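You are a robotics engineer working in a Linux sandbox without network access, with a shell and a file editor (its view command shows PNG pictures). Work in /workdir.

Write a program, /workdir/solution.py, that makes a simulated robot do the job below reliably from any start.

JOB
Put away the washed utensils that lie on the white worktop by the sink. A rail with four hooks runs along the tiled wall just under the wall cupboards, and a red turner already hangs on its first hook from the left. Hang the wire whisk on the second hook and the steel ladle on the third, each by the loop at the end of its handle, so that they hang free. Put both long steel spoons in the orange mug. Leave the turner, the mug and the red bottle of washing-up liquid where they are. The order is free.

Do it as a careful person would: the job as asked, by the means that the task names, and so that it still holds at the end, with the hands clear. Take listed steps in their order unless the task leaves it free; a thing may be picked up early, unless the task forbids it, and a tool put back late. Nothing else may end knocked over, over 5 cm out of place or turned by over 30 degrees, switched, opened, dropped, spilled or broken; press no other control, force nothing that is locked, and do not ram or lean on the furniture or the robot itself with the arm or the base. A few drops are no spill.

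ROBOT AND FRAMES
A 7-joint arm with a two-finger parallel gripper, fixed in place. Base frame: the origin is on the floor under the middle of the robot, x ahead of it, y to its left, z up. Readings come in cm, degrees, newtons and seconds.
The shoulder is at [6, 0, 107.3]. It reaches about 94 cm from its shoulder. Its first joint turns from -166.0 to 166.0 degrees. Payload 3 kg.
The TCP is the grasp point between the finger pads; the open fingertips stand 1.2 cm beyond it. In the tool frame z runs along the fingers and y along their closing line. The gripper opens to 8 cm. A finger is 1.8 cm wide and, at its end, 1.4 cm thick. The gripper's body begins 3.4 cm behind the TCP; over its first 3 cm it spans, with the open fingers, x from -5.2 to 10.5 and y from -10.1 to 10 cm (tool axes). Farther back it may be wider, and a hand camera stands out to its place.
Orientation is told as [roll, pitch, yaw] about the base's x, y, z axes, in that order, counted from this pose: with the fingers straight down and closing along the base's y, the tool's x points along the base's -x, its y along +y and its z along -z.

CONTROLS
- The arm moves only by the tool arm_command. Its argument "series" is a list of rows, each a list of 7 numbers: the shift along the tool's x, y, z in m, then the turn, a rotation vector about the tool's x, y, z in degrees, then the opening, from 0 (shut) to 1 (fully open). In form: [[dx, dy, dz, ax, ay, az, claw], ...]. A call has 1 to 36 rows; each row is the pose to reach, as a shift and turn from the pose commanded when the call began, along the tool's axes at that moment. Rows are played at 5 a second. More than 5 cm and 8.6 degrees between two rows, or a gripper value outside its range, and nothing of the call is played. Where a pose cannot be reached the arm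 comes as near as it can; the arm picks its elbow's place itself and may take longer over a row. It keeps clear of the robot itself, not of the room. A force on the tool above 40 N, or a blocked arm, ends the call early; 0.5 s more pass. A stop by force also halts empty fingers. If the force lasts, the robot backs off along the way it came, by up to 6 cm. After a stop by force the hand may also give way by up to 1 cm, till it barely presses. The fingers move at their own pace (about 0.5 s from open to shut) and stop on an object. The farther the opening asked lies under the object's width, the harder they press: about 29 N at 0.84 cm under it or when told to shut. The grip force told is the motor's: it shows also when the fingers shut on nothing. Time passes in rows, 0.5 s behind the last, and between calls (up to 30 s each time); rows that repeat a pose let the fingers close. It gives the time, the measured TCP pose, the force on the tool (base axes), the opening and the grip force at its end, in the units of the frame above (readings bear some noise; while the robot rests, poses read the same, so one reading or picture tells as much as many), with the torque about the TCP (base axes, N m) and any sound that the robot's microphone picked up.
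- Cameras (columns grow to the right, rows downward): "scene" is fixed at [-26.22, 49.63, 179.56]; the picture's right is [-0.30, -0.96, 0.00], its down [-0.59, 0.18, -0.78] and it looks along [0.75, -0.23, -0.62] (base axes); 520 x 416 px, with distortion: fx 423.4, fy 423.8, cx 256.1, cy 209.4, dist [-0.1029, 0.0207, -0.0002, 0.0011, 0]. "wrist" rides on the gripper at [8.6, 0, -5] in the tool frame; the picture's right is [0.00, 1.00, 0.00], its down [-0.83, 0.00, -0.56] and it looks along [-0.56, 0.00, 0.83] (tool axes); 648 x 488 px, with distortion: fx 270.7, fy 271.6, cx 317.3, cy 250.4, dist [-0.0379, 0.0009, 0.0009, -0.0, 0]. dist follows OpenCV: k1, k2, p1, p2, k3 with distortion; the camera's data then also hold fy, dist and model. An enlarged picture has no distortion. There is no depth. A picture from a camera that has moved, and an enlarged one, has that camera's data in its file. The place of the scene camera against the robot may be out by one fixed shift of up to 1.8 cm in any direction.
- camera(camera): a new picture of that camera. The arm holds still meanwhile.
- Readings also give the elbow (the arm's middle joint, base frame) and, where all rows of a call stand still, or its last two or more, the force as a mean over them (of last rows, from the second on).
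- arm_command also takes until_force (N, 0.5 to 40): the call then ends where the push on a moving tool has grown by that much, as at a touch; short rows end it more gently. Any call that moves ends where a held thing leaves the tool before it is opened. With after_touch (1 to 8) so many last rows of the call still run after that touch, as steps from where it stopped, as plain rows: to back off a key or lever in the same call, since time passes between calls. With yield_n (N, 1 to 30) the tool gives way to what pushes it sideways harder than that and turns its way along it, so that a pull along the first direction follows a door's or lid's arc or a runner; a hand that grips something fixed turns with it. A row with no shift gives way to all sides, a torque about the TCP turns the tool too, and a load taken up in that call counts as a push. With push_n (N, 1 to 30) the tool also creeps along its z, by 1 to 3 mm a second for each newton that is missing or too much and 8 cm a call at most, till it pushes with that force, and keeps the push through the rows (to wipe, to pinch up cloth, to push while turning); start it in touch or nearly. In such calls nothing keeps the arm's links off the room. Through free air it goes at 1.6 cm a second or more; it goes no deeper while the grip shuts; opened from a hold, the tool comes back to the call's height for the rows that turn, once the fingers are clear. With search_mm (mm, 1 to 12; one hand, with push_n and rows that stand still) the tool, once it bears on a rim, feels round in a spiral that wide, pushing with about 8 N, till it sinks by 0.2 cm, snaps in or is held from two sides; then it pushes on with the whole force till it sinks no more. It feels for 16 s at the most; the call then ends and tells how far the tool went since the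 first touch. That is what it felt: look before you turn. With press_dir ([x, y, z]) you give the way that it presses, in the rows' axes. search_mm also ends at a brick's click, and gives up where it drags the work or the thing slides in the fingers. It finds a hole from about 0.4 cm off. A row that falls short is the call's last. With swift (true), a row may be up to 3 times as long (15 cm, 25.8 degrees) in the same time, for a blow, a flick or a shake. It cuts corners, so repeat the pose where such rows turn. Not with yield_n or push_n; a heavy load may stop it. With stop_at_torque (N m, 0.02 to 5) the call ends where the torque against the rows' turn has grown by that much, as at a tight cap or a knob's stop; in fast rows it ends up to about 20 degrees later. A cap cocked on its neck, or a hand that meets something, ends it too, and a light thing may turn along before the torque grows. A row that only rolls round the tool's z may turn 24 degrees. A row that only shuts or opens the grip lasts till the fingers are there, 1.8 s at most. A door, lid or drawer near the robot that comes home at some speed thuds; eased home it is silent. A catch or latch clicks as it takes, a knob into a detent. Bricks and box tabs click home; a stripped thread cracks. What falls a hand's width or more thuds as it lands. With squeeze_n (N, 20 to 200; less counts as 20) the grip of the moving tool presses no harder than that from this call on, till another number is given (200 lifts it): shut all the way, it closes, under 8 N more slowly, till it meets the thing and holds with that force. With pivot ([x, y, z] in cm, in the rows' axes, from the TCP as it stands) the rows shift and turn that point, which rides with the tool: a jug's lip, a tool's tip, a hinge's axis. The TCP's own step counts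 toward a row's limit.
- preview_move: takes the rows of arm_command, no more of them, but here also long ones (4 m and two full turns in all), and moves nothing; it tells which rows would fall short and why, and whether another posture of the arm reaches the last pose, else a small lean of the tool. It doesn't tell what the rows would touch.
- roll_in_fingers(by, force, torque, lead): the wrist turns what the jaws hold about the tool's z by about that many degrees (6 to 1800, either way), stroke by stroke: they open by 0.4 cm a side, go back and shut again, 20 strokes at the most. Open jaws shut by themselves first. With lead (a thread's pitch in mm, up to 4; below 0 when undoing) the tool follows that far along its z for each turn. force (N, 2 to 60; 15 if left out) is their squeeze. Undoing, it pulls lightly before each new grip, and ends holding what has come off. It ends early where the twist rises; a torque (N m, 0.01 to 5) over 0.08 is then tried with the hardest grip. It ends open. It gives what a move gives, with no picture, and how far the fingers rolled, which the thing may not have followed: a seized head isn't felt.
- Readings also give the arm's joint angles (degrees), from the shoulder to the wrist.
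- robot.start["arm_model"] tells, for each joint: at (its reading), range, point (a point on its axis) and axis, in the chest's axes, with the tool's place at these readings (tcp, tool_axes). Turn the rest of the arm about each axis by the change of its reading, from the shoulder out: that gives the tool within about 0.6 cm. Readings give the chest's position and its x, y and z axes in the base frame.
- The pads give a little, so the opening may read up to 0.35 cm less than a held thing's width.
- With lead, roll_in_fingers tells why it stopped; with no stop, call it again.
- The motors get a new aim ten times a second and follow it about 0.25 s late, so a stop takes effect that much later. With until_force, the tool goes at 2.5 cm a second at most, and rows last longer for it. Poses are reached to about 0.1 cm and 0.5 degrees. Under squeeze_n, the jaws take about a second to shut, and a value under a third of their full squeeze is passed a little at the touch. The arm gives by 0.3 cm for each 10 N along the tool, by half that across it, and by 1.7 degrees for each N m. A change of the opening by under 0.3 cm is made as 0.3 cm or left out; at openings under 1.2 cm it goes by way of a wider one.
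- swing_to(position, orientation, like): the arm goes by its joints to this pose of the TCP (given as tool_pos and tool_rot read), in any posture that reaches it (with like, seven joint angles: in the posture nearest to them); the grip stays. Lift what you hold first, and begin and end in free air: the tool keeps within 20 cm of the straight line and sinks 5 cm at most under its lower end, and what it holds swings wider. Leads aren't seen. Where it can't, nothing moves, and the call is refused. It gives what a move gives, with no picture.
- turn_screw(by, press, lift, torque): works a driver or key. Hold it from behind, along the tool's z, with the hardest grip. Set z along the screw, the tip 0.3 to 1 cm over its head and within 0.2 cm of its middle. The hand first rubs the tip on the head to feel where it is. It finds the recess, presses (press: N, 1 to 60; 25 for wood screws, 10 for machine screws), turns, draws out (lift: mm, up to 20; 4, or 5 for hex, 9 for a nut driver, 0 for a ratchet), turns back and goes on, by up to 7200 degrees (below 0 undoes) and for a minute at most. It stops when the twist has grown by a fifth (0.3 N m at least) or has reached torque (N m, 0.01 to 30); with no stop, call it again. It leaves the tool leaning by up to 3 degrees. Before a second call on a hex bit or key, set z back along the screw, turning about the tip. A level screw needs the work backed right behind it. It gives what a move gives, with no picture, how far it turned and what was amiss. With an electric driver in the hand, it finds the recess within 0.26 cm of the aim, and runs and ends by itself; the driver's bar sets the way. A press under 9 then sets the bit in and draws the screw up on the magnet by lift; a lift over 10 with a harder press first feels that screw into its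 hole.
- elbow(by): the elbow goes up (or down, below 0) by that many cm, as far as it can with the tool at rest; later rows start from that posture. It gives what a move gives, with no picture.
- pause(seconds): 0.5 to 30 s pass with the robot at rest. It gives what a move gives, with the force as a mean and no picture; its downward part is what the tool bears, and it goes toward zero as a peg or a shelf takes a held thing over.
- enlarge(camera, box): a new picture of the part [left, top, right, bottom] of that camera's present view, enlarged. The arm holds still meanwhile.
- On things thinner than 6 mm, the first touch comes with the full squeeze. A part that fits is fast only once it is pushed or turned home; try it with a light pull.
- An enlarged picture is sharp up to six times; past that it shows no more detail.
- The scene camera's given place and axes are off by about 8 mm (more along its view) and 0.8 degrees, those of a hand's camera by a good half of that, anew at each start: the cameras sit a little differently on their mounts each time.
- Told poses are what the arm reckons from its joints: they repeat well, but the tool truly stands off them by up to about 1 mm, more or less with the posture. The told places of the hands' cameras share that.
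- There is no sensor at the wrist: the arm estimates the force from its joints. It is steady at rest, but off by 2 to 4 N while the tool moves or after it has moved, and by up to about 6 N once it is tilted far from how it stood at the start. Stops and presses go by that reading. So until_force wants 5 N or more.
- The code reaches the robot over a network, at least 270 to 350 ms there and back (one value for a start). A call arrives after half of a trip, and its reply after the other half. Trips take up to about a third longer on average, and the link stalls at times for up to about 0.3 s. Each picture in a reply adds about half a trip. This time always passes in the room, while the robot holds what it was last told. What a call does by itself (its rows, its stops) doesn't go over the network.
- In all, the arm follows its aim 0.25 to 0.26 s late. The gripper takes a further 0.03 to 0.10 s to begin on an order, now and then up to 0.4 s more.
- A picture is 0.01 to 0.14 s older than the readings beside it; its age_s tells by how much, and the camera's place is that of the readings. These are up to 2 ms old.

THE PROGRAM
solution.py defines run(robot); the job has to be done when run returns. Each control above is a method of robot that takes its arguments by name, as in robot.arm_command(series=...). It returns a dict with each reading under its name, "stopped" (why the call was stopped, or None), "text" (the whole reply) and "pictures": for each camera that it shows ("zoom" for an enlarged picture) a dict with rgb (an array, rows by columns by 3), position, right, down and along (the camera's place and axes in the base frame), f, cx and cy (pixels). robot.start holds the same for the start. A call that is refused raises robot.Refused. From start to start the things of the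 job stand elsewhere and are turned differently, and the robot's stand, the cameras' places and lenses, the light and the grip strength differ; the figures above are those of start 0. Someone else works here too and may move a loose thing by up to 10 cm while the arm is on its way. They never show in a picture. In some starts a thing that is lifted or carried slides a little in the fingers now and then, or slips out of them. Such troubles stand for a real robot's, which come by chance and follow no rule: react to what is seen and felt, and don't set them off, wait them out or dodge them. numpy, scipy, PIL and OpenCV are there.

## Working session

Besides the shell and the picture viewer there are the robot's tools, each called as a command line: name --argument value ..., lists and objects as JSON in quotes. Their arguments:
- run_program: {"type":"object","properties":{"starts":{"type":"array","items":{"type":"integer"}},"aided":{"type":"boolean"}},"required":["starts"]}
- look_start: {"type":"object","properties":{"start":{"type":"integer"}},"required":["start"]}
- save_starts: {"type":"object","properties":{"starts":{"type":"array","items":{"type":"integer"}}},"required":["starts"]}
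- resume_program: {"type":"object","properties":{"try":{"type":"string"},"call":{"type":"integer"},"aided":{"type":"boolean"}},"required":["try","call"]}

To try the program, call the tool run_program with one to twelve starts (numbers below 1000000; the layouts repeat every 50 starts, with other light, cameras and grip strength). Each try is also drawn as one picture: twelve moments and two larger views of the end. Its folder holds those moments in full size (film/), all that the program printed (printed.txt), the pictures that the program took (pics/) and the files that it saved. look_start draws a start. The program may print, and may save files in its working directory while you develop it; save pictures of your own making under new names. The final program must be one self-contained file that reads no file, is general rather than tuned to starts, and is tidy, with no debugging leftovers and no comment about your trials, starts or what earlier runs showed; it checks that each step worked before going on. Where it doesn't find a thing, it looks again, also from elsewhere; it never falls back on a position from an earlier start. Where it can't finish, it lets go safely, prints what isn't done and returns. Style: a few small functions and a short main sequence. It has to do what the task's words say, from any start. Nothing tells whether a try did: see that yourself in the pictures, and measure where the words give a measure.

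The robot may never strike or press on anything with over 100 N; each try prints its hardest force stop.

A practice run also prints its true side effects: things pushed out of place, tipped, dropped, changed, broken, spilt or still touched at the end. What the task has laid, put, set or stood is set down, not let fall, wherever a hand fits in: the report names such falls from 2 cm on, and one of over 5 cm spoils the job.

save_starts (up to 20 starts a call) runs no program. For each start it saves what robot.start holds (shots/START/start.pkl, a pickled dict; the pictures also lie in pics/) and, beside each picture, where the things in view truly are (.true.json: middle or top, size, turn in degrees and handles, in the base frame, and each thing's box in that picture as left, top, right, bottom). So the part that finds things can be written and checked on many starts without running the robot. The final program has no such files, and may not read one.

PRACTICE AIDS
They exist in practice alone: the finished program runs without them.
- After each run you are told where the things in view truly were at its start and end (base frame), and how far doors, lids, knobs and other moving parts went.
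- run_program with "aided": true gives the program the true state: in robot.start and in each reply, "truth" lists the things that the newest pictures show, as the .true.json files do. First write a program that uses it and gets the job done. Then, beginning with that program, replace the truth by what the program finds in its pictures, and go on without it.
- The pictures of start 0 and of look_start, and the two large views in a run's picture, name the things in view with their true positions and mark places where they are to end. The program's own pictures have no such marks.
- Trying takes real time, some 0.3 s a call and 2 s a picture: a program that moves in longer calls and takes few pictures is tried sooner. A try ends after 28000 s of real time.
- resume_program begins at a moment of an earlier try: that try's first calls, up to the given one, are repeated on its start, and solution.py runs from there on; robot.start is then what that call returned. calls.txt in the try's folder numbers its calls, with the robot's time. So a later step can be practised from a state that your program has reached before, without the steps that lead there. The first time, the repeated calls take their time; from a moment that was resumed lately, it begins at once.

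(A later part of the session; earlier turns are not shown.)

View /workdir/v/a.png

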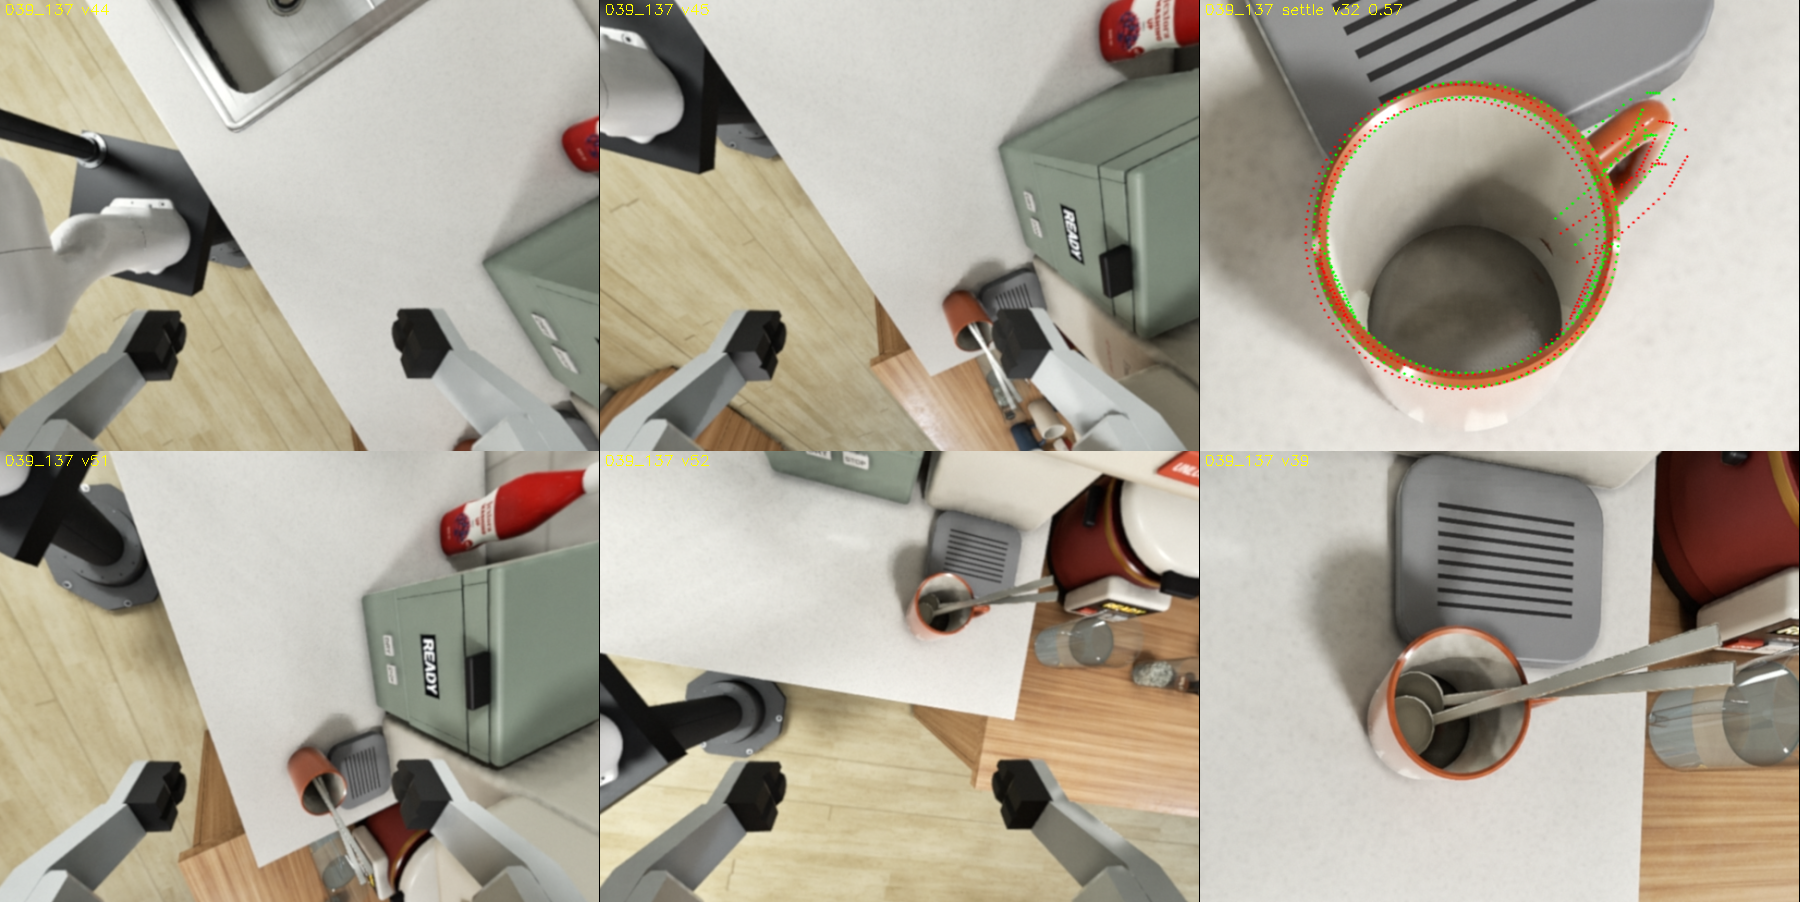

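```bash
cd /workdir && grep -v "spot\| end \|close " runs/039_start135/log.txt | cut -c1-165 | head -150
```

```text
[0/5] kitchen 0.76 0.49 [50.16 64.83  0.    0.    0.   45.11]
[100/334] hook whisk 0.92 [ -0.17  -0.03 142.49] [5, 6]
[128/399] loop 0.55 [-46.97 -14.27  92.16] 16.73 [8, 10]
[151/448] down [ 0.02  0.03 -0.06 -0.02 -0.   -0.07] [0.5, 0.3, 5.1] None
[154/456] grip 1.95 30.90
[156/461]    TRUE in hand pick [-4.64 -0.15 -2.12  2.4  -0.02  2.01] 
[158/470] held whisk 0.70 [-0.    0.38 -0.   -0.    0.   -0.43] 1.95 13
[158/470] bar -0.20 0.59
[158/471] plan 6 [array([-91., -40.,   5.]), array([-58., -81., -15.])] [  48.36   -1.81   16.38  109.8  -119.19   67.76 -137.33]
[176/534] held whisk 0.71 [ 0.   -0.27  0.    0.   -0.   -0.51] 1.94 14
[176/534] bar -0.04 0.46
[181/548]    TRUE in hand thread_whisk [-4.44  0.01 -1.91  2.49  0.03  2.29] [0.2  0.16 0.21 0.08 0.04 0.28]
[183/557] hook again 0.67 [ 0.19 -0.27 -0.05] [15, 16, 17]
[183/562] held whisk 0.81 [ 0.   -0.1  -0.   -0.    0.    0.27] 1.92 18
[183/562] bar 0.40 0.30
[183/562] FAILED the whisk has shifted in the fingers
[186/568] lay down whisk [-12.   -14.    91.98   0.     4.1    0.  ]
[191/585]    TRUE in hand lay_down [-4.51 -0.03 -1.53  2.5  -0.01  2.49] [-0.08 -0.05  0.38  0.01 -0.04  0.21]
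[208/640]    TRUE in hand lay_down [-4.45  0.33 -1.62  2.49  0.2   2.56] [ 0.07  0.37 -0.09 -0.    0.22  0.06]
[225/683] hangs whisk 0.11 19
[238/713] hangs whisk 0.11 20
[344/978] hook whisk 0.82 [  0.08  -0.13 142.48] [26, 27]
[371/1035] loop 0.44 [-11.31 -14.39  92.24] -163.21 [29, 31]
[406/1102] down [ 0.02 -0.06 -0.03  0.16 -0.22 -0.11] [0.5, 0.5, 1.7] None
[408/1108] grip 1.95 30.50
[410/1111]    TRUE in hand pick [-4.78 -0.12 -1.46  2.7   0.    1.59] 
[412/1119] held whisk 0.92 [ 0.    0.47 -0.    0.   -0.   -0.1 ] 1.95 34
[412/1119] bar -0.02 0.60
[412/1131] plan 175 [array([-86., -51.,  16.]), array([-60., -90., -10.])] [ -61.62    5.73  122.97  109.7  -126.73   58.85 -132.15]
[438/1192]    TRUE in hand come_to_hook [-4.77  0.   -1.17  2.78 -0.01  1.9 ] [ 0.01  0.12  0.29  0.08 -0.01  0.31]
[442/1202] held whisk 0.77 [ 0.   -0.32  0.   -0.   -0.   -0.01] 1.90 35
[442/1202] bar 0.04 0.49
[448/1221] hook again 0.75 [ 0.13 -0.24 -0.19] [36, 37, 38]
[448/1225] held whisk 0.95 [ 0.   -0.09  0.    0.    0.    0.27] 1.90 39
[448/1225] bar -0.08 0.41
[455/1236] lowered 0 [-1.57  0.02  1.55] [-1.7, 0.0, 9.7] None
[458/1245] tug [-2.24 -0.82  0.65] [-1.4, 1.6, 1.2] None
[460/1251] held whisk 0.57 [ 0.   -0.13  0.    0.    0.   -0.67] 1.92 40
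[460/1251] bar 1.14 0.32
[465/1262] lowered 0.30 [-1.14 -0.06  1.04] [-0.7, -0.5, 1.3] None
[469/1271] tug [-2.04 -0.94  0.54] [-1.7, 0.8, -0.7] None
[470/1277] held whisk 0.82 [ 0.    0.07  0.   -0.   -0.   -0.45] 1.91 41
[470/1277] bar -2.62 0.41
[472/1281]    TRUE in hand thread_whisk [-4.48 -0.14 -1.48  2.72  0.03  2.18] [ 0.3  -0.14 -0.31 -0.06  0.05  0.28]
[475/1290] lowered -0.30 [-1.66  0.18  1.  ] [-1.9, -0.3, 2.6] None
[479/1298] tug [-2.54 -0.62  0.52] [-0.6, 2.6, 0.3] None
[481/1304] held whisk 0.67 [ 0.    0.07 -0.   -0.    0.   -0.69] 1.91 42
[481/1304] bar 1.66 0.32
[486/1315] lowered 0.60 [-0.86 -0.27  1.03] [-2.5, 1.0, 1.8] None
[489/1324]    TRUE in hand thread_whisk [-4.27  0.04 -1.6   2.75  0.06  2.54] [ 0.21  0.17 -0.12  0.03  0.02  0.36]
[489/1324] tug [-1.73 -1.13  0.61] [-1.7, 1.5, 1.1] None
[491/1330] held whisk 0.80 [-0.    0.01 -0.   -0.    0.    0.28] 1.90 43
[491/1330] bar -2.46 0.33
[496/1341]    TRUE in hand thread_whisk [-4.11 -0.29 -2.25  2.29  0.15  2.85] [ 0.16 -0.33 -0.65 -0.47  0.09  0.31]
[496/1341] lowered -0.60 [-1.87  0.28  1.07] [-1.6, 0.3, 1.6] None
[500/1351] tug [-2.78 -0.51  0.56] [-1.0, 1.4, 1.7] None
[501/1357] held whisk 0.58 [ 0.   -0.25  0.    0.   -0.   -0.5 ] 1.92 44
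[501/1357] bar 1.66 0.40
[506/1368] lowered 0.90 [-0.67 -0.38  1.03] [-1.2, -0.8, 2.1] None
[510/1378] tug [-1.47 -1.26  0.57] [-1.0, 2.3, 0.8] None
[512/1384] held whisk 0.63 [-0.    0.08  0.   -0.   -0.   -0.75] 1.92 45
[512/1384] bar -2.46 0.33
[517/1397] lowered -0.90 [-2.19  0.46  1.02] [-1.6, 0.3, 1.2] None
[520/1405] tug [-3.04 -0.36  0.58] [-2.3, 0.6, 0.7] None
[522/1411] held whisk 0.70 [ 0.    0.11 -0.    0.   -0.   -0.5 ] 1.91 46
[522/1411] bar 1.66 0.29
[522/1411] FAILED the whisk has shifted in the fingers
[524/1417] lay down whisk [-12.   -14.    91.98   0.     4.1    0.  ]
[530/1432]    TRUE in hand lay_down [-3.96 -0.04 -2.22  2.21  0.03  3.16] [ 0.14  0.26  0.03 -0.08 -0.12  0.31]
[531/1436]    TRUE in hand lay_down [-4.11 -0.03 -1.83  2.05 -0.05  3.37] [-0.15  0.    0.39 -0.15 -0.08  0.21]
[539/1454]    TRUE in hand lay_down [-4.85 -0.01 -0.73  2.6   0.01  2.44] [-0.74  0.02  1.1   0.55  0.06 -0.92]
[552/1478] hangs whisk 0.11 47
[573/1514] refused [  2.39 -15.86  59.55 136.08  13.17  -7.12 -98.39] [  8.59 -19.54  53.83 136.43  24.47 -10.08 -94.51] [  9.2 -19.7  51.5 137.3  14.5 -10.2 -85.6]
[579/1526] hangs whisk 0.10 48
[673/1715] hook whisk 0.83 [  0.22  -0.43 142.77] [53, 54]
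[704/1771] loop 0.51 [ -8.46 -13.58  91.96] 17.60 [56, 58]
[740/1826] down [-0.05  0.   -0.    0.11  0.32 -0.05] [1.1, 1.8, 3.2] None
[743/1831] grip 1.95 30.90
[744/1835]    TRUE in hand pick [-4.76 -0.06 -1.6   2.67  0.02  1.64] 
[746/1842] held whisk 0.90 [ 0.    0.1  -0.    0.   -0.   -0.35] 1.95 61
[746/1842] bar 0.08 0.62
[746/1852] plan 138 [array([-86., -39.,   6.]), array([-63., -75.,  -7.])] [  25.86    0.1    40.47  106.01 -109.9    71.62 -141.23]
[764/1885]    TRUE in hand come_to_hook [-4.76 -0.07 -1.27  2.71 -0.03  1.84] [ 0.   -0.01  0.33  0.04 -0.05  0.2 ]
[769/1896] held whisk 0.66 [-0.   -0.34 -0.    0.   -0.    0.02] 1.92 62
[769/1896] bar -0.18 0.51
[776/1912] hook again 0.60 [-0.17  0.15 -0.03] [63, 64, 65]
[776/1915] held whisk 0.90 [ 0.   -0.07 -0.    0.   -0.   -0.24] 1.92 66
[776/1915] bar 0.06 0.38
[782/1924] lowered 0 [-1.42 -0.01  1.03] [-3.9, -0.2, 2.8] None
[784/1929] tug [-1.6  -0.    0.86] [-3.4, 0.1, 2.4] stopped in row 7: the force on the tool changed by as much as was asked; the commanded pose now lies on the row's
[788/1939] swung [-2.9, -1.0, 3.4] None
[793/1947]    TRUE in hand hang [-2.8  -5.13 -3.85  3.42 -2.03  0.36] [ 1.96 -5.06 -2.58  0.7  -2.   -1.48]
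[800/1961] hangs whisk 0.85 67
[831/2008] hook ladle 0.56 [  0.18 -10.41 142.68] [68, 69]
[865/2060] down [-0.01  0.04  0.01  0.19 -0.1   0.28] [-0.4, 0.0, 5.3] None
[868/2065] grip 1.18 31.40
[869/2068] STOP pick stopped in row 3: the held thing left the tool; the commanded pose is now the measured one [0.3, -0.3, 1.5] [  60.6  -17.3  -33.1  156.6  -14.3 
[869/2068]    TRUE in hand pick [ 2.91 -0.2  -0.94  8.39 -0.08  1.97] 
[869/2068] FAILED the arm stopped: stopped in row 3: the held thing left the tool; the commanded pose is now the measured one
[882/2087] hangs whisk 0.82 72
[972/2242] hook ladle 0.70 [ -0.04 -10.4  142.52] [78, 79]
[1007/2297] down [-0.02  0.   -0.07  0.09  0.    0.18] [1.5, 0.2, 2.9] None
[1009/2302] grip 1.17 31.40
[1011/2305] STOP pick stopped in row 3: the held thing left the tool; the commanded pose is now the measured one [2.1, 0.0, 1.6] [  57.4  -16.5  -29.7  156.6  -12.5 
[1011/2305]    TRUE in hand pick [ 3.16 -0.12 -0.97  8.63 -0.01  1.95] 
[1011/2305] FAILED the arm stopped: stopped in row 3: the held thing left the tool; the commanded pose is now the measured one
[1024/2327] hangs whisk 0.82 82
[1111/2476] hook ladle 0.69 [  0.07 -10.26 142.73] [87, 88]
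[1148/2535] down [-0.03  0.01 -0.01  0.09 -0.1   0.21] [-0.2, 0.9, 3.5] None
[1150/2540] grip 1.18 30.90
[1152/2544]    TRUE in hand pick [ 2.7  -0.17 -3.    8.25  0.01 -0.18] 
[1154/2550] held ladle 1.19 [ 0.   -0.27  0.02  0.   -2.64  0.08] 1.17 91
[1154/2551] plan 0 [array([ 83., -62.,  48.]), array([ 83., -62.,  48.])] [ 40.59  23.53 -15.33  81.91  95.49 109.14  96.04]
[1163/2572]    TRUE in hand come_to_hook [ 2.47 -0.14 -3.13  8.22 -0.06 -0.83] [-0.23  0.03 -0.13 -0.03 -0.07 -0.65]
[1183/2622] held ladle 0.81 [ 0.   -0.   -0.38  0.   -5.59  0.43] 1.17 92
[1188/2632]    TRUE in hand thread_ladle [ 2.24 -0.12 -3.25  8.09 -0.04 -1.28] [-0.23  0.02 -0.12 -0.12  0.01 -0.45]
[1192/2640] lowered 0 [0.12 0.91 0.89] [5.0, 2.1, 4.0] stopped in row 13: the force on the tool changed by as much as was asked; the commanded pose now lies on the r
[1192/2642] held ladle 0.93 [ 0.    0.04 -0.12  0.   -5.92  0.09] 1.17 93
[1194/2648] swung [4.9, 3.6, 1.9] None
[1199/2658]    TRUE in hand hang [ 2.98  6.   -2.71  8.58  3.81 -1.3 ] [ 0.74  6.13  0.54  0.49  3.86 -0.02]
[1219/2690] hangs ladle 0.71 94
[1234/2711] down [ 0.01  0.02 -0.16  0.11  0.    0.1 ] [-0.5, -1.6, 6.1] None
[1236/2715] grip 0.75 30.70
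[1238/2718]    TRUE in hand pick [-5.11 -0.03  1.54] 
[1240/2722]    TRUE in hand pick [-5.09 -0.03  2.04] [0.02 0.   0.5 ]
[1240/2724] held second spoon 0.84 [-0.29 -0.31  0.    0.   -0.   -0.47] 0.75 97
[1240/2725] mug plan (210, 24, 60) 7 [  33.41  -21.82  -32.43  132.44  -48.21   48.08 -110.9 ]
[1252/2750]    TRUE in hand stand_in_mug [-4.97 -0.03  2.41] [0.12 0.   0.37]
[1254/2755] held second spoon 0.66 [ 0.35  0.18  0.   -0.    0.    0.97] 0.75 98
[1265/2778] lowered 0 0.09 [-3.1, -2.4, 5.9] None 0.75
[1267/2781]    TRUE in hand stand_in_mug [-4.83  0.32  2.73] [0.14 0.35 0.32]
[1282/2807] stands 0.34 -51.47 [-0.03 -0.12 -0.05 -0.   -1.15 -1.57] 100
[1289/2818] stands 0.91 -149.41 [-0.07 -0.25 -0.09  0.   -0.17 -6.06] 101
[1289/2818] slide first spoon [-5.64  2.05  0.  ] [ -18.35   -0.      0.98  127.28 -127.28   -0.  ] 0
[1312/2850] slid [3.0, 1.2, 9.3] None
[1314/2853] FAILED the arm can't get there
[1324/2868] hangs whisk 0.84 103
[1328/2875] hangs ladle 0.73 104
[1401/3008] stands 0.33 -50.57 [-0.12 -0.12 -0.07 -0.   -1.69 -1.14] 110
[1404/3013] stands 0.87 -148.92 [ 0.09 -0.46 -0.14 -0.   -0.31 -8.33] 111
[1404/3013] slide first spoon [-2.82  1.03  0.  ] [ -12.     -0.      0.98  127.28 -127.28   -0.  ] 0
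[1424/3051] slid [2.8, 3.2, 8.1] None
[1445/3088] down [ 0.05  0.02 -0.14 -0.01  0.   -0.08] [1.7, -1.9, 6.4] None
[1448/3094] grip 0.75 31.10
[1449/3097]    TRUE in hand pick [-5.26 -0.02  1.54] 
[1452/3104] held first spoon 0.66 [-0.06  0.32 -0.    0.    0.   -0.24] 0.75 115
[1452/3105] mug plan (210, 24, 60) 3 [ -13.72  -19.24   10.28  134.86  -28.36   39.09 -123.51]
[1456/3115] held first spoon 0.93 [ 0.39 -0.04 -0.    0.   -0.   -0.09] 0.75 116
[1467/3140] lowered 0 0.27 [-2.0, -2.6, 9.6] None 0.75
[1469/3145]    TRUE in hand stand_in_mug [-5.81  0.79  2.56] [-0.55  0.81  1.02]
```

```bash
cd /workdir; wc -l src/*.py; cat build.sh; cat src/g_survey.py src/k_job.py
```

```text
   81 src/a_geometry.py
  100 src/b_model.py
  278 src/c_arm.py
  191 src/d_view.py
   33 src/e_kitchen.py
  131 src/f_things.py
   55 src/g_survey.py
  233 src/h_pick.py
  161 src/i_hang.py
  112 src/j_mug.py
   72 src/k_job.py
 1447 total
#!/bin/sh
cd /workdir; cat src/[a-y]_*.py dev/dbg.py dev/$1.py > solution.py; python -c "import ast;ast.parse(open('/workdir/solution.py').read())"; python -m pyflakes solution.py 2>/dev/null | head


# ---------------------------------------------------------------- taking stock

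KINDS = {"mug": MUG, "ladle": LADLE, "first spoon": SPOON, "second spoon": SPOON, "whisk": WHISK}
SURVEYS = [[(-22, -16, -12, 3), (-38, -24, -12, 3), (-38, -48, -12, 3), (-44, -68, -8, 3)],       # spots, and how far aside to look from
           [(-16, -12, -20, -8), (-18, -32, -16, 8), (-42, -18, 0, -8), (-42, -42, 0, 10), (-42, -62, -14, 12)]]


def get_bearings(arm):
    """Find the kitchen, turning the hand on the spot until one pose of it matches far better than any other."""
    views, guesses = [], []
    for swivel in (0, -70, -70, 210):
        if swivel:
            arm.swing(arm.joints, np.clip(arm.joints + swivel * np.eye(7)[6], LOWEST, HIGHEST))
        views.append(arm.look())
        calibrate(arm, views)
        guesses += find_kitchen(views[-1])
        scores = len(views) * match(views, KITCHEN_OUTLINE, np.array(guesses), 1.1, 0, 2)
        kitchen = guesses[scores.argmax()]
        rivals = [score for guess, score in zip(guesses, scores) if np.linalg.norm(guess - kitchen) > 8]
        note("kitchen", scores.max(), max([0.3, *rivals]), as_six(kitchen))
        if scores.max() > max([0.3, *rivals]) + 0.2:
            break
    if scores.max() < 0.5:
        raise Failed("the worktop is not in view")
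    arm.base = np.linalg.inv(kitchen)


def look_down(arm, spot, height, aside=0 * X):
    """Go where the camera looks down at a spot on the worktop, from as nearly above it as the arm can."""
    spot = np.r_[spot[:2], WORKTOP]
    home = unit(np.r_[(carry(arm.base, SHOULDER) - spot)[:2], 0])
    arm.face(spot, [spot + aside + back * home + (height - back / 4) * Z for back in range(0, 40, 5)])


def survey(arm, stowed, stations):
    """Look over the whole worktop, and give the poses of what lies there."""
    views = []
    for station in stations:
        look_down(arm, station, 42, (*station[2:], 0))
        views.append(arm.look())
    calibrate(arm, views)
    arm.base = np.linalg.inv(refine_kitchen(views, np.eye(4))) @ arm.base
    places, due = {}, [name for name in KINDS if name not in stowed]
    for least, names in ((0.6, due), (0.4, due), (0.55, [name for name in stowed if KINDS[name] is SPOON])):
        for name in [name for name in names if name not in places]:  # the clearest first, lest one be taken for another
            kind = KINDS[name]
            place, score = spot([view.in_colour() for view in views] if kind is MUG else views, kind)
            note("spot", name, score, place[:2, 3], heading(place[:3, 0]))
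            if score > least:
                places[name], arm.clutter[name] = place, carry_balls(place, kind.balls)
                for view in views:
                    view.hide(arm.clutter[name])
    return places


# ---------------------------------------------------------------- the job

JOB = ["whisk", "ladle", "first spoon", "second spoon"]
ROUNDS = 12


def put_on_hook(arm, name, places, stowed):
    plan_grip(arm, name, places[name])
    hook = find_hook(arm, name)
    pick(arm, name, places.pop(name))
    stowed[name] = hook
    hang(arm, hook)
    if not see_hanging(arm, name):
        raise Failed(f"the {name} is not on its hook")


def put_in_mug(arm, name, places, stowed):
    """The spoon is to lean beside the other if that stands in the mug already, and else out of the way to it."""
    if "mug" not in places:
        raise Failed("the mug was not seen")
    if not can_grip(arm, name, places[name]):
        places[name] = slide_clear(arm, name, places[name])
    pick(arm, name, places.pop(name))
    other = JOB[2] if name == JOB[3] else JOB[3]
    towards = stowed[other][:3, 0] if other in stowed else (places["mug"] - places.get(other, arm.base))[:3, 3]
    places["mug"], stowed[name] = stand_in_mug(arm, places["mug"], towards)
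    place = see_standing(arm, places["mug"])
    if place is None:
        raise Failed(f"the {name} is not in the mug")
    stowed[name], arm.clutter[name] = place, carry_balls(place, SPOON.balls)


def take_stock(arm, stowed, stations):
    """Gives the poses of what lies on the worktop.  What lies there, or is not seen in its place, is no longer stowed."""
    for name in [name for name in stowed if name in HOOKS and not see_hanging(arm, name)]:
        del stowed[name]
    places = survey(arm, stowed, stations)
    spoons = [name for name in stowed if name not in HOOKS]
    standing = any(name not in places for name in spoons) and "mug" in places and see_standing(arm, places["mug"]) is not None
    for name in spoons:
        if name in places or not standing:
            del stowed[name]
    return places


def work_through(arm, places, stowed, tries):
    """Put away what lies about.  What has failed often comes last, and what is hemmed in comes after what is not."""
    while names := [name for name in JOB if name in places]:
        name = min(names, key=lambda name: (tries[name] // 3, not can_grip(arm, name, places[name])))
        tries[name] += 1
        (put_on_hook if name in HOOKS else put_in_mug)(arm, name, places, stowed)


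def run(robot):
    arm, stowed, tries = Arm(robot), {}, collections.Counter()
    for rounds_left in reversed(range(ROUNDS)):
        try:
            if not arm.clutter:
                get_bearings(arm)
                arm.clutter.update(HOOK_BALLS)
            free_hand(arm)
            places = take_stock(arm, stowed, SURVEYS[(ROUNDS - 1 - rounds_left) % 2])
            if len(stowed) == len(JOB) or not rounds_left:
                break
            work_through(arm, places, stowed, tries)
        except (Failed, robot.Refused) as trouble:
            note("FAILED", trouble)
            print("Trouble:", trouble)
    left = [name for name in JOB if name not in stowed]
    print("Not put away: " + ", ".join(left) if left else "All is put away.")
```

```bash
cd /workdir; cat src/h_pick.py src/i_hang.py
```

```text
# ---------------------------------------------------------------- picking up and laying down

FINGERTIPS = np.array(list(itertools.product((-0.9, 0.9), (-1, 1), [1.2])))
LADLE_RIDGE = [(0, -0.1, 1.53), (0, 0, 1.73), (30, 1, 2.11), (54, 1.97, 2.47), (84, 3.34, 2.77),     # as the ladle rolls, how far aside
               (115, 4.99, 3.32), (150, 7.05, 3.43), (180, 8.73, 3.01)]                              # and up its handle's edge is


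def grip(along, slant, roll=0.0, height=0.0, swivel=0.0):
    """The tool's pose on a handle, so far from its end, with the camera on the end's side."""
    return pose((-along, 0, height)) @ turn(Z, swivel) @ turn(X, 180 + roll) @ turn(Y, slant)


def grips(kind, place):
    """Ways to take a thing that lies in this pose, with their costs.  The ladle must be held where it balances."""
    if kind is WHISK:
        roll = roll_of(place)
        return [(abs(along - 9) + abs(lean - roll - 5) / 5 - slant / 10, grip(along, slant, lean - roll))
                for along in (8, 9) for slant in (18, 26) for lean in range(-15, 16, 6)]
    if kind is LADLE:
        return [(cost + abs(swivel) / 5, grip(along, slant, 0, 0.87, swivel))
                for cost, (along, slant) in enumerate(((17.5, -3), (16.8, 0), (17.5, -9))) for swivel in (-8, 0, 8)]
    return [(abs(along - 5) / 3 + abs(swivel) / 10 - slant / 10, grip(along, slant - 1.2, 0, 0, swivel))
            for along in (2, 3, 4, 5, 6) for slant in (-3, -9) for swivel in (-15, 0, 15)]


def on_top(tool, kind):
    """The pose, raised till the fingertips just clear the worktop; for a flat spoon they press on it lightly."""
    lowest = carry(tool, FINGERTIPS * (1, kind.opening / 2 + 1.3, 1))[:, 2].min()
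    return pose(max(0, WORKTOP + (-0.13 if kind is SPOON else 0.08) - lowest) * Z) @ tool


def overlooking(tool, place):
    """A pose above a grip from which the camera sees the handle up to its end."""
    return back(tool, 12) @ pose(max(0, between(tool, place)[0, 3] - 6) * X)


def plan_grip(arm, name, place):
    """The handiest grip on a thing, as a pose on the thing, and the posture from which to come down to it."""
    kind = KINDS[name]
    place = level(place) @ LADLE.rests[0] if kind is LADLE else place
    costs, tools = zip(*[(cost, on_top(place @ hold, kind)) for cost, hold in grips(kind, place)])
    with arm.allowing(name):
        order = arm.ranked(tools, costs, kind.opening)
        ways = [[overlooking(tools[k], place), back(tools[k], 4), tools[k], pose(13 * Z) @ tools[k]] for k in order]
        number, joints = arm.plan(ways, kind.opening)
    return between(place, tools[order[number]]), joints


def can_grip(arm, name, place):
    with contextlib.suppress(Failed):
        return bool(plan_grip(arm, name, place))


def align_end(view, place, guess):
    """A spoon's pose, slid along the handle to where its end shows, or to where that was guessed if it is out of view."""
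    along, slides = unit(place[:3, 0] * (1, 1, 0)), np.linspace(-4, 4, 321)
    poses = np.array([pose(along * (slide + along @ (guess - place)[:3, 3])) @ place for slide in slides])
    return poses[np.argmax(match([view], SPOON.outline[SPOON.outline[:, 0] == 0], poses, 1.1) - 0.1 * np.abs(slides))]


def look_closely(arm, name, place, again=False):
    """Where a thing lies now, as seen from here, after a guess.  Looking again, from nearer, only tells how far aside."""
    kind = KINDS[name]
    spread, rests = ((0, 0.4, 0, 0, 0, 0.4), kind.rests[:1]) if again else (1, kind.rests)
    view = arm.look(carry(place, kind.outline[:, :3]), 0.8 if again else 2)
    if arm.holding:
        view.hide(carry_balls(arm.tool @ arm.held, KINDS[arm.holding].balls))
    view = view.in_colour() if kind is MUG else view
    found, _ = likeliest(settle(view, kind, level(place) @ rest, spread) for rest in rests)
    score = match([view], kind.outline, found[None], 1.1, slack=2)[0] / max(view.shows(carry(found, kind.outline[:, :3])), 0.25)
    note("close", name, score, as_six(between(place, found)), roll_of(found), view.index)
    if score < 0.5:
        raise Failed(f"the {name} is no longer where it was seen")
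    if kind is SPOON:
        found = align_end(view, found, place)
        note("end", between(place, found)[0, 3], view.shows(carry(found, [1.5 * X])))
    arm.clutter[name] = carry_balls(found, kind.balls)
    return found @ turn(X, roll_of(place)) if kind is WHISK else found


def find_loop(arm, place):
    """The whisk's pose with its loop in the x-z plane, from a look at the loop from each side."""
    views = []
    for side in (-1, 1):
        look_down(arm, place[:3, 3], 20, carry(place, (-3, side * 11, 0)) * (1, 1, 0) - place[:3, 3] * (1, 1, 0))
        place = look_closely(arm, "whisk", place)
        views.append(arm.look(carry(place, [(0.5, 0, 0), (-3, 0, 0)]), 1.5))
    place = fit(views, WHISK_LOOP, place, (0.2, 0.15, 0.15, 20, 0.5, 1), 2, tries=2)[0]
    place, score = likeliest(fit(views, WHISK_LOOP, place @ turn(X, roll), (0.1, 0.05, 0.05, 10, 0.3, 0.5), 1.5, tries=1) for roll in range(0, 180, 36))
    note("loop", score, place[:3, 3], roll_of(place), view_ids(views))
    if score < 0.3:
        raise Failed("the whisk's loop can't be made out")
    return place @ turn(X, 180 * (place[2, 2] < 0))


def check_grip(arm, name):
    if abs(arm.width - KINDS[name].width) > 0.4:
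        raise Failed(f"the {name} is not between the fingers")


def loop_shift(view, held):
    """How far along the handle the held whisk's loop has slid, and how clearly it shows, edge on, as a short bar."""
    grid = flat_grid(((-3, -0.26), (3, 0.27)), 0.17, 0.02)
    edges = np.minimum(np.abs(view.sample(view.slopes(1.2)[..., 0], carry(held, grid))).max(1), 1) - 0.5
    edges *= view.sample(view.mask, carry(held, grid)).min(1)
    scores = np.correlate(edges, np.repeat([-1, 1, -1], (22, 53, 22)), "same") / 48
    best = np.argmax(scores - 0.05 * np.abs(grid[:, 0, 0]))
    return grid[best, 0, 0] + 0.02, scores[best]


def see_held(arm):
    """Bring the held thing's pose up to date."""
    name, held, kind = arm.holding, arm.held, KINDS[arm.holding]
    check_grip(arm, name)
    view = arm.look(carry(arm.tool @ held, [*kind.shown[:, :3], *[X] * (kind is WHISK)]), 1).in_hand()
    facing = held @ turn(X, np.degrees(np.arctan(held[1, 2] / held[1, 1])))
    pinch = facing @ pose(np.linalg.inv(facing)[:3, 3])
    found, score = fit([view], moved(between(pinch, facing), kind.shown), pinch, kind.play, 1.2, flipped=1, toll=0.01)
    held = found @ between(pinch, held)
    note("held", name, score, as_six(between(pinch, found)), arm.width, view.index)
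    if kind is WHISK:
        shift, score = loop_shift(view, found @ between(pinch, facing))
        held = held @ pose(shift * X)
        note("bar", shift, score)
    if score > 0.3:
        take_hold(arm, name, held)
    elif not view.dark:
        raise Failed(f"the {name} has shifted in the fingers")


def take_hold(arm, name, held):
    balls = KINDS[name].balls
    arm.holding, arm.held, arm.load = name, held, carry_balls(held, balls[balls[:, 0] < -5])


def right_ladle(arm, place):
    """Roll the ladle back towards lying on its handle: the shut fingertips press on the upper edge of that and draw it aside.

    From far over it is only rolled to its last stop but one, for it easily goes too far."""
    side, roll = np.sign(roll_of(place)), abs(roll_of(place))
    stages = [(side * aside, WORKTOP + height) for angle, aside, height in LADLE_RIDGE if 30 * (roll > 45) <= angle < roll + 1][::-1]
    path = np.array([stages[0] + np.array((0, 8)), stages[0] + np.array((0, 1)), *stages])
    ridge = level(place @ pose((-9, side * 0.69, 0.97))) @ pose((path[0, 0] - 0.3 * side) * Y)
    ways = [[ridge @ pose((0, -aside, height)) @ grip(0, -4, swivel=swivel) @ pose(-1.2 * Z) for aside, height in path]
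            for swivel in (0, -15, 15, -30, 30)]
    with arm.allowing("ladle"):
        number, joints = arm.plan(ways, 0, 12)
    arm.travel(joints)
    arm.move(openings=(0, 0))
    arm.approach(ways[number][1])
    arm.move(*ways[number][2:], step=0.12, until_force=16)
    note("righted", roll_of(place), arm.reading["ft_force"], arm.reading["stopped"], (arm.tool - ways[number][-1])[:3, 3])
    arm.move(pose(Z) @ arm.aim, step=0.2)
    arm.move(back(arm.aim, 11), openings=[8])
    return level(place) @ pose(0.6 * (path[0, 0] - path[-1, 0]) * Y) @ LADLE.rests[0]


def come_over(arm, name, place):
    """Bring the hand over a thing; gives where that lies now, and the grip as a pose on it."""
    for _ in range(4):
        hold, joints = plan_grip(arm, name, place)
        arm.travel(joints)
        place = look_closely(arm, name, place)
        if name != "ladle" or abs(roll_of(place)) < 15:
            return place, hold
        place = right_ladle(arm, place)
    raise Failed("the ladle will not lie on its handle")


def close_on(arm, name, place):
    """Shut the fingers on a thing that lies on the worktop; gives its pose in the tool's frame."""
    kind = KINDS[name]
    place, hold = come_over(arm, name, place)
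    arm.opening = kind.opening
    arm.approach(back(on_top(place @ hold, kind), 4))
    place = look_closely(arm, name, place, again=True)
    tool = on_top(place @ hold, kind)
    arm.move(*[back(tool, distance) for distance in (4, 0.6, 0.4, 0.3, 0.2, 0.1, 0)], step=0.7, until_force=10)
    note("down", as_six(between(tool, arm.tool)), arm.reading["ft_force"], arm.reading["stopped"])
    if np.linalg.norm(between(tool, arm.tool)[:3, 3]) > 0.5:
        raise Failed(f"the fingers met something on their way to the {name}")
    with contextlib.suppress(Failed):                  # fingers that rub on the worktop can jolt the arm to a stop
        arm.move(openings=[0])
    arm.move(openings=(0, 0))
    note("grip", arm.width, arm.reading["grip_force"])
    check_grip(arm, name)
    held = between(arm.tool, place)
    held = turn(Z, -heading(held[:3, 0])) @ held
    held[1, 3] = 0
    return held


def pick(arm, name, place):
    """Lift a thing off the worktop."""
    if name == "whisk":
        place = find_loop(arm, place)
    take_hold(arm, name, close_on(arm, name, place))
    del arm.clutter[name]
    arm.move(pose(2 * Z) @ arm.aim, step=0.7)
    arm.move(pose(11 * Z) @ arm.aim, step=2)
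    see_held(arm)


def lay_down(arm):
    """Lay the held thing on a free part of the worktop; the whisk with its loop as upright as the hand can turn it."""
    name, kind = arm.holding, KINDS[arm.holding]
    options = [(np.hypot(x + 35, y + 26) / 10 + abs(yaw) / 90 + abs(roll) / 6,
                pose((x, y, 0)) @ turn(Z, yaw) @ pose(13 * X) @ kind.rests[0] @ turn(X, roll))
               for x in range(-45, -24, 5) for y in range(-56, -13, 6) for yaw in (0, 90, -90, 180)
               for roll in (range(-90, 90, 6) if kind is WHISK else [0])]
    costs, places = zip(*[(cost, place) for cost, place in options if on_worktop(carry(place, kind.balls[:, :3]), 4)])
    tools = [on_top(arm.tool_for(place), kind) for place in places]
    costs = costs + 8 * np.exp(-arm.gap(placed(np.array(places), kind.balls), FURNITURE[2:]) / 3)
    order = [k for k in arm.ranked(tools, costs, kind.opening) if tools[k][2, 2] < -0.5]
    number, joints = arm.plan([[pose(13 * Z) @ tools[k], tools[k]] for k in order], kind.opening, 11)
    note("lay down", name, as_six(places[order[number]]))
    arm.travel(joints)
    arm.move(tools[order[number]], step=0.4, until_force=12)
    arm.clutter[name] = carry_balls(places[order[number]], kind.balls)
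    arm.release([kind.opening] * 3, 11)


def free_hand(arm):
    """Lay down what the hand may hold, or else draw it clear of things."""
    arm.move(openings=[arm.opening] * 2)
    if arm.holding and arm.width > 0.12:
        lay_down(arm)
    elif arm.opening < 8:
        arm.holding, arm.load = None, NO_BALLS
        rooms = arm.hand_room(np.array([back(arm.aim, distance) for distance in range(9)]))
        arm.release([min(8, arm.width + 1.2)] * 2, np.minimum(rooms, 3).argmax() if arm.aim[2, 3] > OVER_THINGS else 9)


# ---------------------------------------------------------------- hanging

SEAT = 142.3                                           # the height of a hook's wire at its lowest
HOOKS = {"whisk": 0, "ladle": -10, "nothing": -20}
HOOK_WIRE = np.array([(-1.4, 0, 1.9), (-1.4, 0, 0.6), (-1.2, 0, 0.2), (-0.75, 0, 0), (0.75, 0, 0), (1.2, 0, 0.2), (1.4, 0, 0.6), (1.4, 0, 4)])
HOOK_OUTLINE = rod(*np.c_[HOOK_WIRE, np.full(8, 0.19)], spacing=0.1)
HOOK_BALLS = {f"hook for {name}": np.c_[HOOK_WIRE + (0, y, SEAT), np.full(8, 0.3)] for name, y in HOOKS.items()}


def attitude(twist, rise, roll, swing=0):
    """A thing turned from lying with its end towards the wall.  At a roll of 90 the hand is on its right."""
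    return turn(Z, twist) @ turn(Y, -rise) @ turn(X, roll) @ turn(Y, -swing)


def hanging(name, side):
    """The pose in which a thing hangs on its hook, with its upper side to the right (1) or to the left (-1)."""
    return attitude(0, 90, side * 90, 10) @ pose(-0.55 * X) if name == "ladle" else pose(-0.2 * Z) @ attitude(0, 90, side * 90)


def find_hook(arm, name):
    """The pose of a thing's hook, from a look at it from each side, and from farther off too if it is not plain."""
    hook, views = pose((0, HOOKS[name], SEAT)), []
    for ahead, below, least in ((14, 3, 0.45), (26, 8, 0.35)):
        for side in (1, -1):
            arm.face(hook[:3, 3] + Z, [carry(hook, (-ahead - more, side * 13, -below)) for more in (0, 3, 7, 12)])
            views.append(arm.look(carry(hook, HOOK_WIRE), 2))
        found, score = fit(views, HOOK_OUTLINE, hook, (0.5, 0.5, 0.2, 0, 0, 0), 1.5, flipped=1)
        note("hook", name, score, found[:3, 3], view_ids(views))
        if score > least:
            return found
    raise Failed(f"the hook for the {name} can't be made out")


def come_to_hook(arm, hook, way_in, entries, exits):
    """Bring the held thing before its hook; gives the best attitudes in which to hang it and to let go of it.

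    way_in gives the thing's poses for an entry attitude; entries and exits are lists of costs and attitudes.
    The thing is turned into its attitude low over the worktop, for what falls into the sink is lost."""
    tool = lambda T: arm.tool_for(hook @ T)
    with arm.allowing(f"hook for {arm.holding}"):
        ins = arm.ranked([tool(way_in(turned)[-3]) for _, turned in entries], np.array([cost for cost, _ in entries]))
        outs = arm.ranked([tool(pose(-0.4 * X) @ turned) for _, turned in exits], np.array([cost for cost, _ in exits]))
        pairs = [(entries[ins[i]][1], exits[outs[j]][1]) for i, j in sorted(np.ndindex(min(len(ins), 30), min(len(outs), 30)), key=sum)]
        pairs = [(entry, leaving) for entry, leaving in pairs if entry[:3, 2] @ leaving[:3, 2] > 0]
        number, joints = arm.plan(([*map(tool, way_in(entry)), tool(pose(-0.4 * X) @ leaving)] for entry, leaving in pairs), 8, 6)
    near = tool(way_in(pairs[number][0])[0])
    note("plan", number, [np.round(as_six(T)[3:]) for T in pairs[number]], joints)
    lead_in = [pose((-min(4 * k, 22), -1.6 * k, -2 * max(k - 4, 0))) @ near for k in range(12)]
    count, joints = arm.go_along(joints, lead_in)
    arm.travel(joints)
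    arm.move(*lead_in[:count][::-1])
    return pairs[number]


def whisk_way(entry):
    """The loop's way: to under the hook's tip, round it in front, over it and down."""
    outwards = -unit(entry[:3, 0] * (1, 1, 0))
    return [pose(HOOK_WIRE[0] + out * outwards + up * Z) @ entry
            for out, up in ((4, -4), (0, -4), (2, -3.5), (2, 0.7), (0, 0.7), (0, 0.4), (0, -0.9))]


def thread_whisk(arm, hook):
    """Bring the whisk's loop over the hook's tip and try it with a tug; gives the tool's way to swing it down."""
    entries = [((rise / 15) ** 2 + (roll / 15) ** 2 + abs(twist - 30) / 60, attitude(twist, rise, -90 - roll))
               for twist in (15, 30, 45, 60) for rise in (5, 10, 15, 20, 24) for roll in range(-10, 31, 5)]
    exits = [((90 - rise) / 6 + (twist / 30) ** 2 + (swing / 15) ** 2, attitude(twist, rise, -90, swing))
             for twist in (20, 30, 40) for rise in range(35, 76, 5) for swing in (-10, 0, 10, 20)]
    entry, leaving = come_to_hook(arm, hook, whisk_way, entries, exits)
    tool = lambda T: arm.tool_for(hook @ T)
    near, under, *around, over, _, threaded = whisk_way(entry)
    see_held(arm)
    views = []
    for way in ([under], around, [over]):
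        arm.move(*map(tool, way), step=1.5)
        views.append(arm.look(carry(hook, HOOK_WIRE[:5]), 0.8))
        views[-1].hide(carry_balls(arm.tool @ arm.held, ball_row((-1.3, 0, 0, 0.6), (-8, 0, 0, 0.6), 12)))
    seen, score = fit(views, HOOK_OUTLINE[HOOK_OUTLINE[:, 0] < 0.5], hook, (0.2, 0.2, 0.1, 0, 0, 0), 1.5, flipped=1)
    note("hook again", score, seen[:3, 3] - hook[:3, 3], view_ids(views))
    hook = seen if score > 0.35 else hook
    sight = unit(((hook @ over) - tool(over) @ arm.lens)[:3, 3] * (1, 1, 0))      # along it the loop's place is least sure
    for aside in (0, 0.3, -0.3, 0.6, -0.6, 0.9, -0.9, 1.2, -1.2):
        see_held(arm)
        shift = pose(aside * sight)
        arm.move(tool(shift @ over))
        arm.move(tool(shift @ threaded), step=0.15, until_force=10)
        note("lowered", aside, (arm.tool @ arm.held)[:3, 3] - hook[:3, 3], arm.reading["ft_force"], arm.reading["stopped"])
        if not arm.reading["stopped"]:
            arm.move(tool(shift @ threaded @ pose(-1.3 * X)), step=0.1, until_force=10)
            note("tug", (arm.tool @ arm.held)[:3, 3] - hook[:3, 3], arm.reading["ft_force"], arm.reading["stopped"])
            if arm.reading["stopped"]:
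                break
        arm.move(pose(1.8 * Z) @ arm.aim, step=0.5)
    else:
        arm.move(*map(tool, (over, *around[::-1], near)), step=1.5)
        raise Failed("the whisk's loop would not go over its hook")
    hook = pose(0.8 * aside * sight) @ hook
    swing = [entry @ nudge(as_six(between(entry, leaving)) * share) for share in np.linspace(0, 1, 9)]
    bend = [(-1.4, 0, 1)] + [(-0.75 - 0.65 * np.cos(angle), 0, 0.65 - 0.65 * np.sin(angle)) for angle in np.radians(np.linspace(10, 75, 8))]
    return [tool(pose(point) @ turned) for point, turned in zip(bend, swing)]


def ladle_way(entry, aside=0.0, lean=0.5):
    """From the front to above the hook, sideways till the handle leans on the wire, and down along it."""
    def leaning(x, z, press):
        place = pose((x + aside, 0, z)) @ entry @ pose(-0.75 * X)
        return pose((carry(np.linalg.inv(place), (-1, 0, 0.7))[2] - 0.56 - press) / entry[1, 2] * Y) @ place
    high = 3.1 + 2 * entry[2, 0]
    return [leaning(*step) for step in ((-5, high, -1.8), (-0.4, high, -1.8), (-0.4, high, lean), (0.2, 2.2, lean), (0, -2.2, lean))]


def thread_ladle(arm, hook):
    """Lower the ladle's bent end over the hook till the hook bears it; gives the tool's way to swing it down."""
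    entries = [((90 - rise) / 10 + (twist / 10) ** 2 + ((swing - 10) / 20) ** 2, attitude(side * twist, rise, side * 90, swing))
               for side in (1, -1) for twist in (0, -6, -12) for rise in range(45, 81, 5) for swing in (0, 10, 20, 30)]
    exits = [((90 - rise) / 10 + (twist / 20) ** 2 + ((swing - 10) / 10) ** 2, attitude(side * twist, rise, side * 90, swing))
             for side in (1, -1) for twist in (0, -10, -20, -30) for rise in range(40, 81, 5) for swing in (5, 10, 15, 20)]
    entry, leaving = come_to_hook(arm, hook, ladle_way, entries, exits)
    tool = lambda T: arm.tool_for(hook @ T)
    for aside, lean in ((0, 0.5), (-0.3, 1.2), (0.3, 1.2)):
        see_held(arm)
        front, *over, low = ladle_way(entry, aside, lean)
        arm.move(*map(tool, (front, *over)), step=0.7)
        arm.move(tool(low), step=0.15, until_force=10)
        arch = carry(np.linalg.inv(hook) @ arm.tool @ arm.held, 0.75 * X)
        note("lowered", aside, arch, arm.reading["ft_force"], arm.reading["stopped"], "expected", 0.19 + 1.02 * entry[0, 0])
        if arm.reading["stopped"] and arch[2] < 1.3 + entry[0, 0]:
            break
        arm.move(*map(tool, (*over[::-1], front)), step=0.7)
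    else:
        raise Failed("the ladle would not catch on its hook")
    with contextlib.suppress(Failed):
        see_held(arm)
    arch = carry(np.linalg.inv(hook) @ arm.tool @ arm.held, 0.75 * X) + 0.2 * Z
    return [tool(pose(arch) @ T @ pose(-0.75 * X)) for T in [entry, *glide(entry, leaving, 1, 3)]]


def hang(arm, hook):
    """Hang the held thing on its hook and take the hand away."""
    name = arm.holding
    way = (thread_whisk if name == "whisk" else thread_ladle)(arm, hook)
    with contextlib.suppress(Failed):                  # on the hook as it is, it may as well swing down by itself
        arm.move(*way, step=0.5, swivel=4)
    note("swung", arm.reading["ft_force"], arm.reading["stopped"])
    arm.clutter[name] = carry_balls(hook @ hanging(name, -np.sign((arm.tool @ arm.held)[1, 2])), KINDS[name].balls)
    arm.release([*np.arange(arm.width + 0.3, 8, 0.35), 8], 6)


def see_hanging(arm, name):
    """Whether a thing hangs on its hook, by a look from the left or else from the right."""
    kind, hook = KINDS[name], pose((0, HOOKS[name], SEAT))
    places = np.array([hook @ hanging(name, side) for side in (1, -1)])
    for aside in (10, -10):
        arm.face(carry(hook, -12 * Z), [carry(hook, (-ahead, aside, -12)) for ahead in (30, 35, 40)])
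        view = arm.look(placed(places, kind.balls)[..., :3].reshape(-1, 3), 5)
        score = max(fit([view], kind.outline, place, (0.3, 0.5, 0.5, 0, 2, 2), flipped=1)[1] for place in places)
        note("hangs", name, score, view.index)
        if score > 0.45:
            return True
    return False
```

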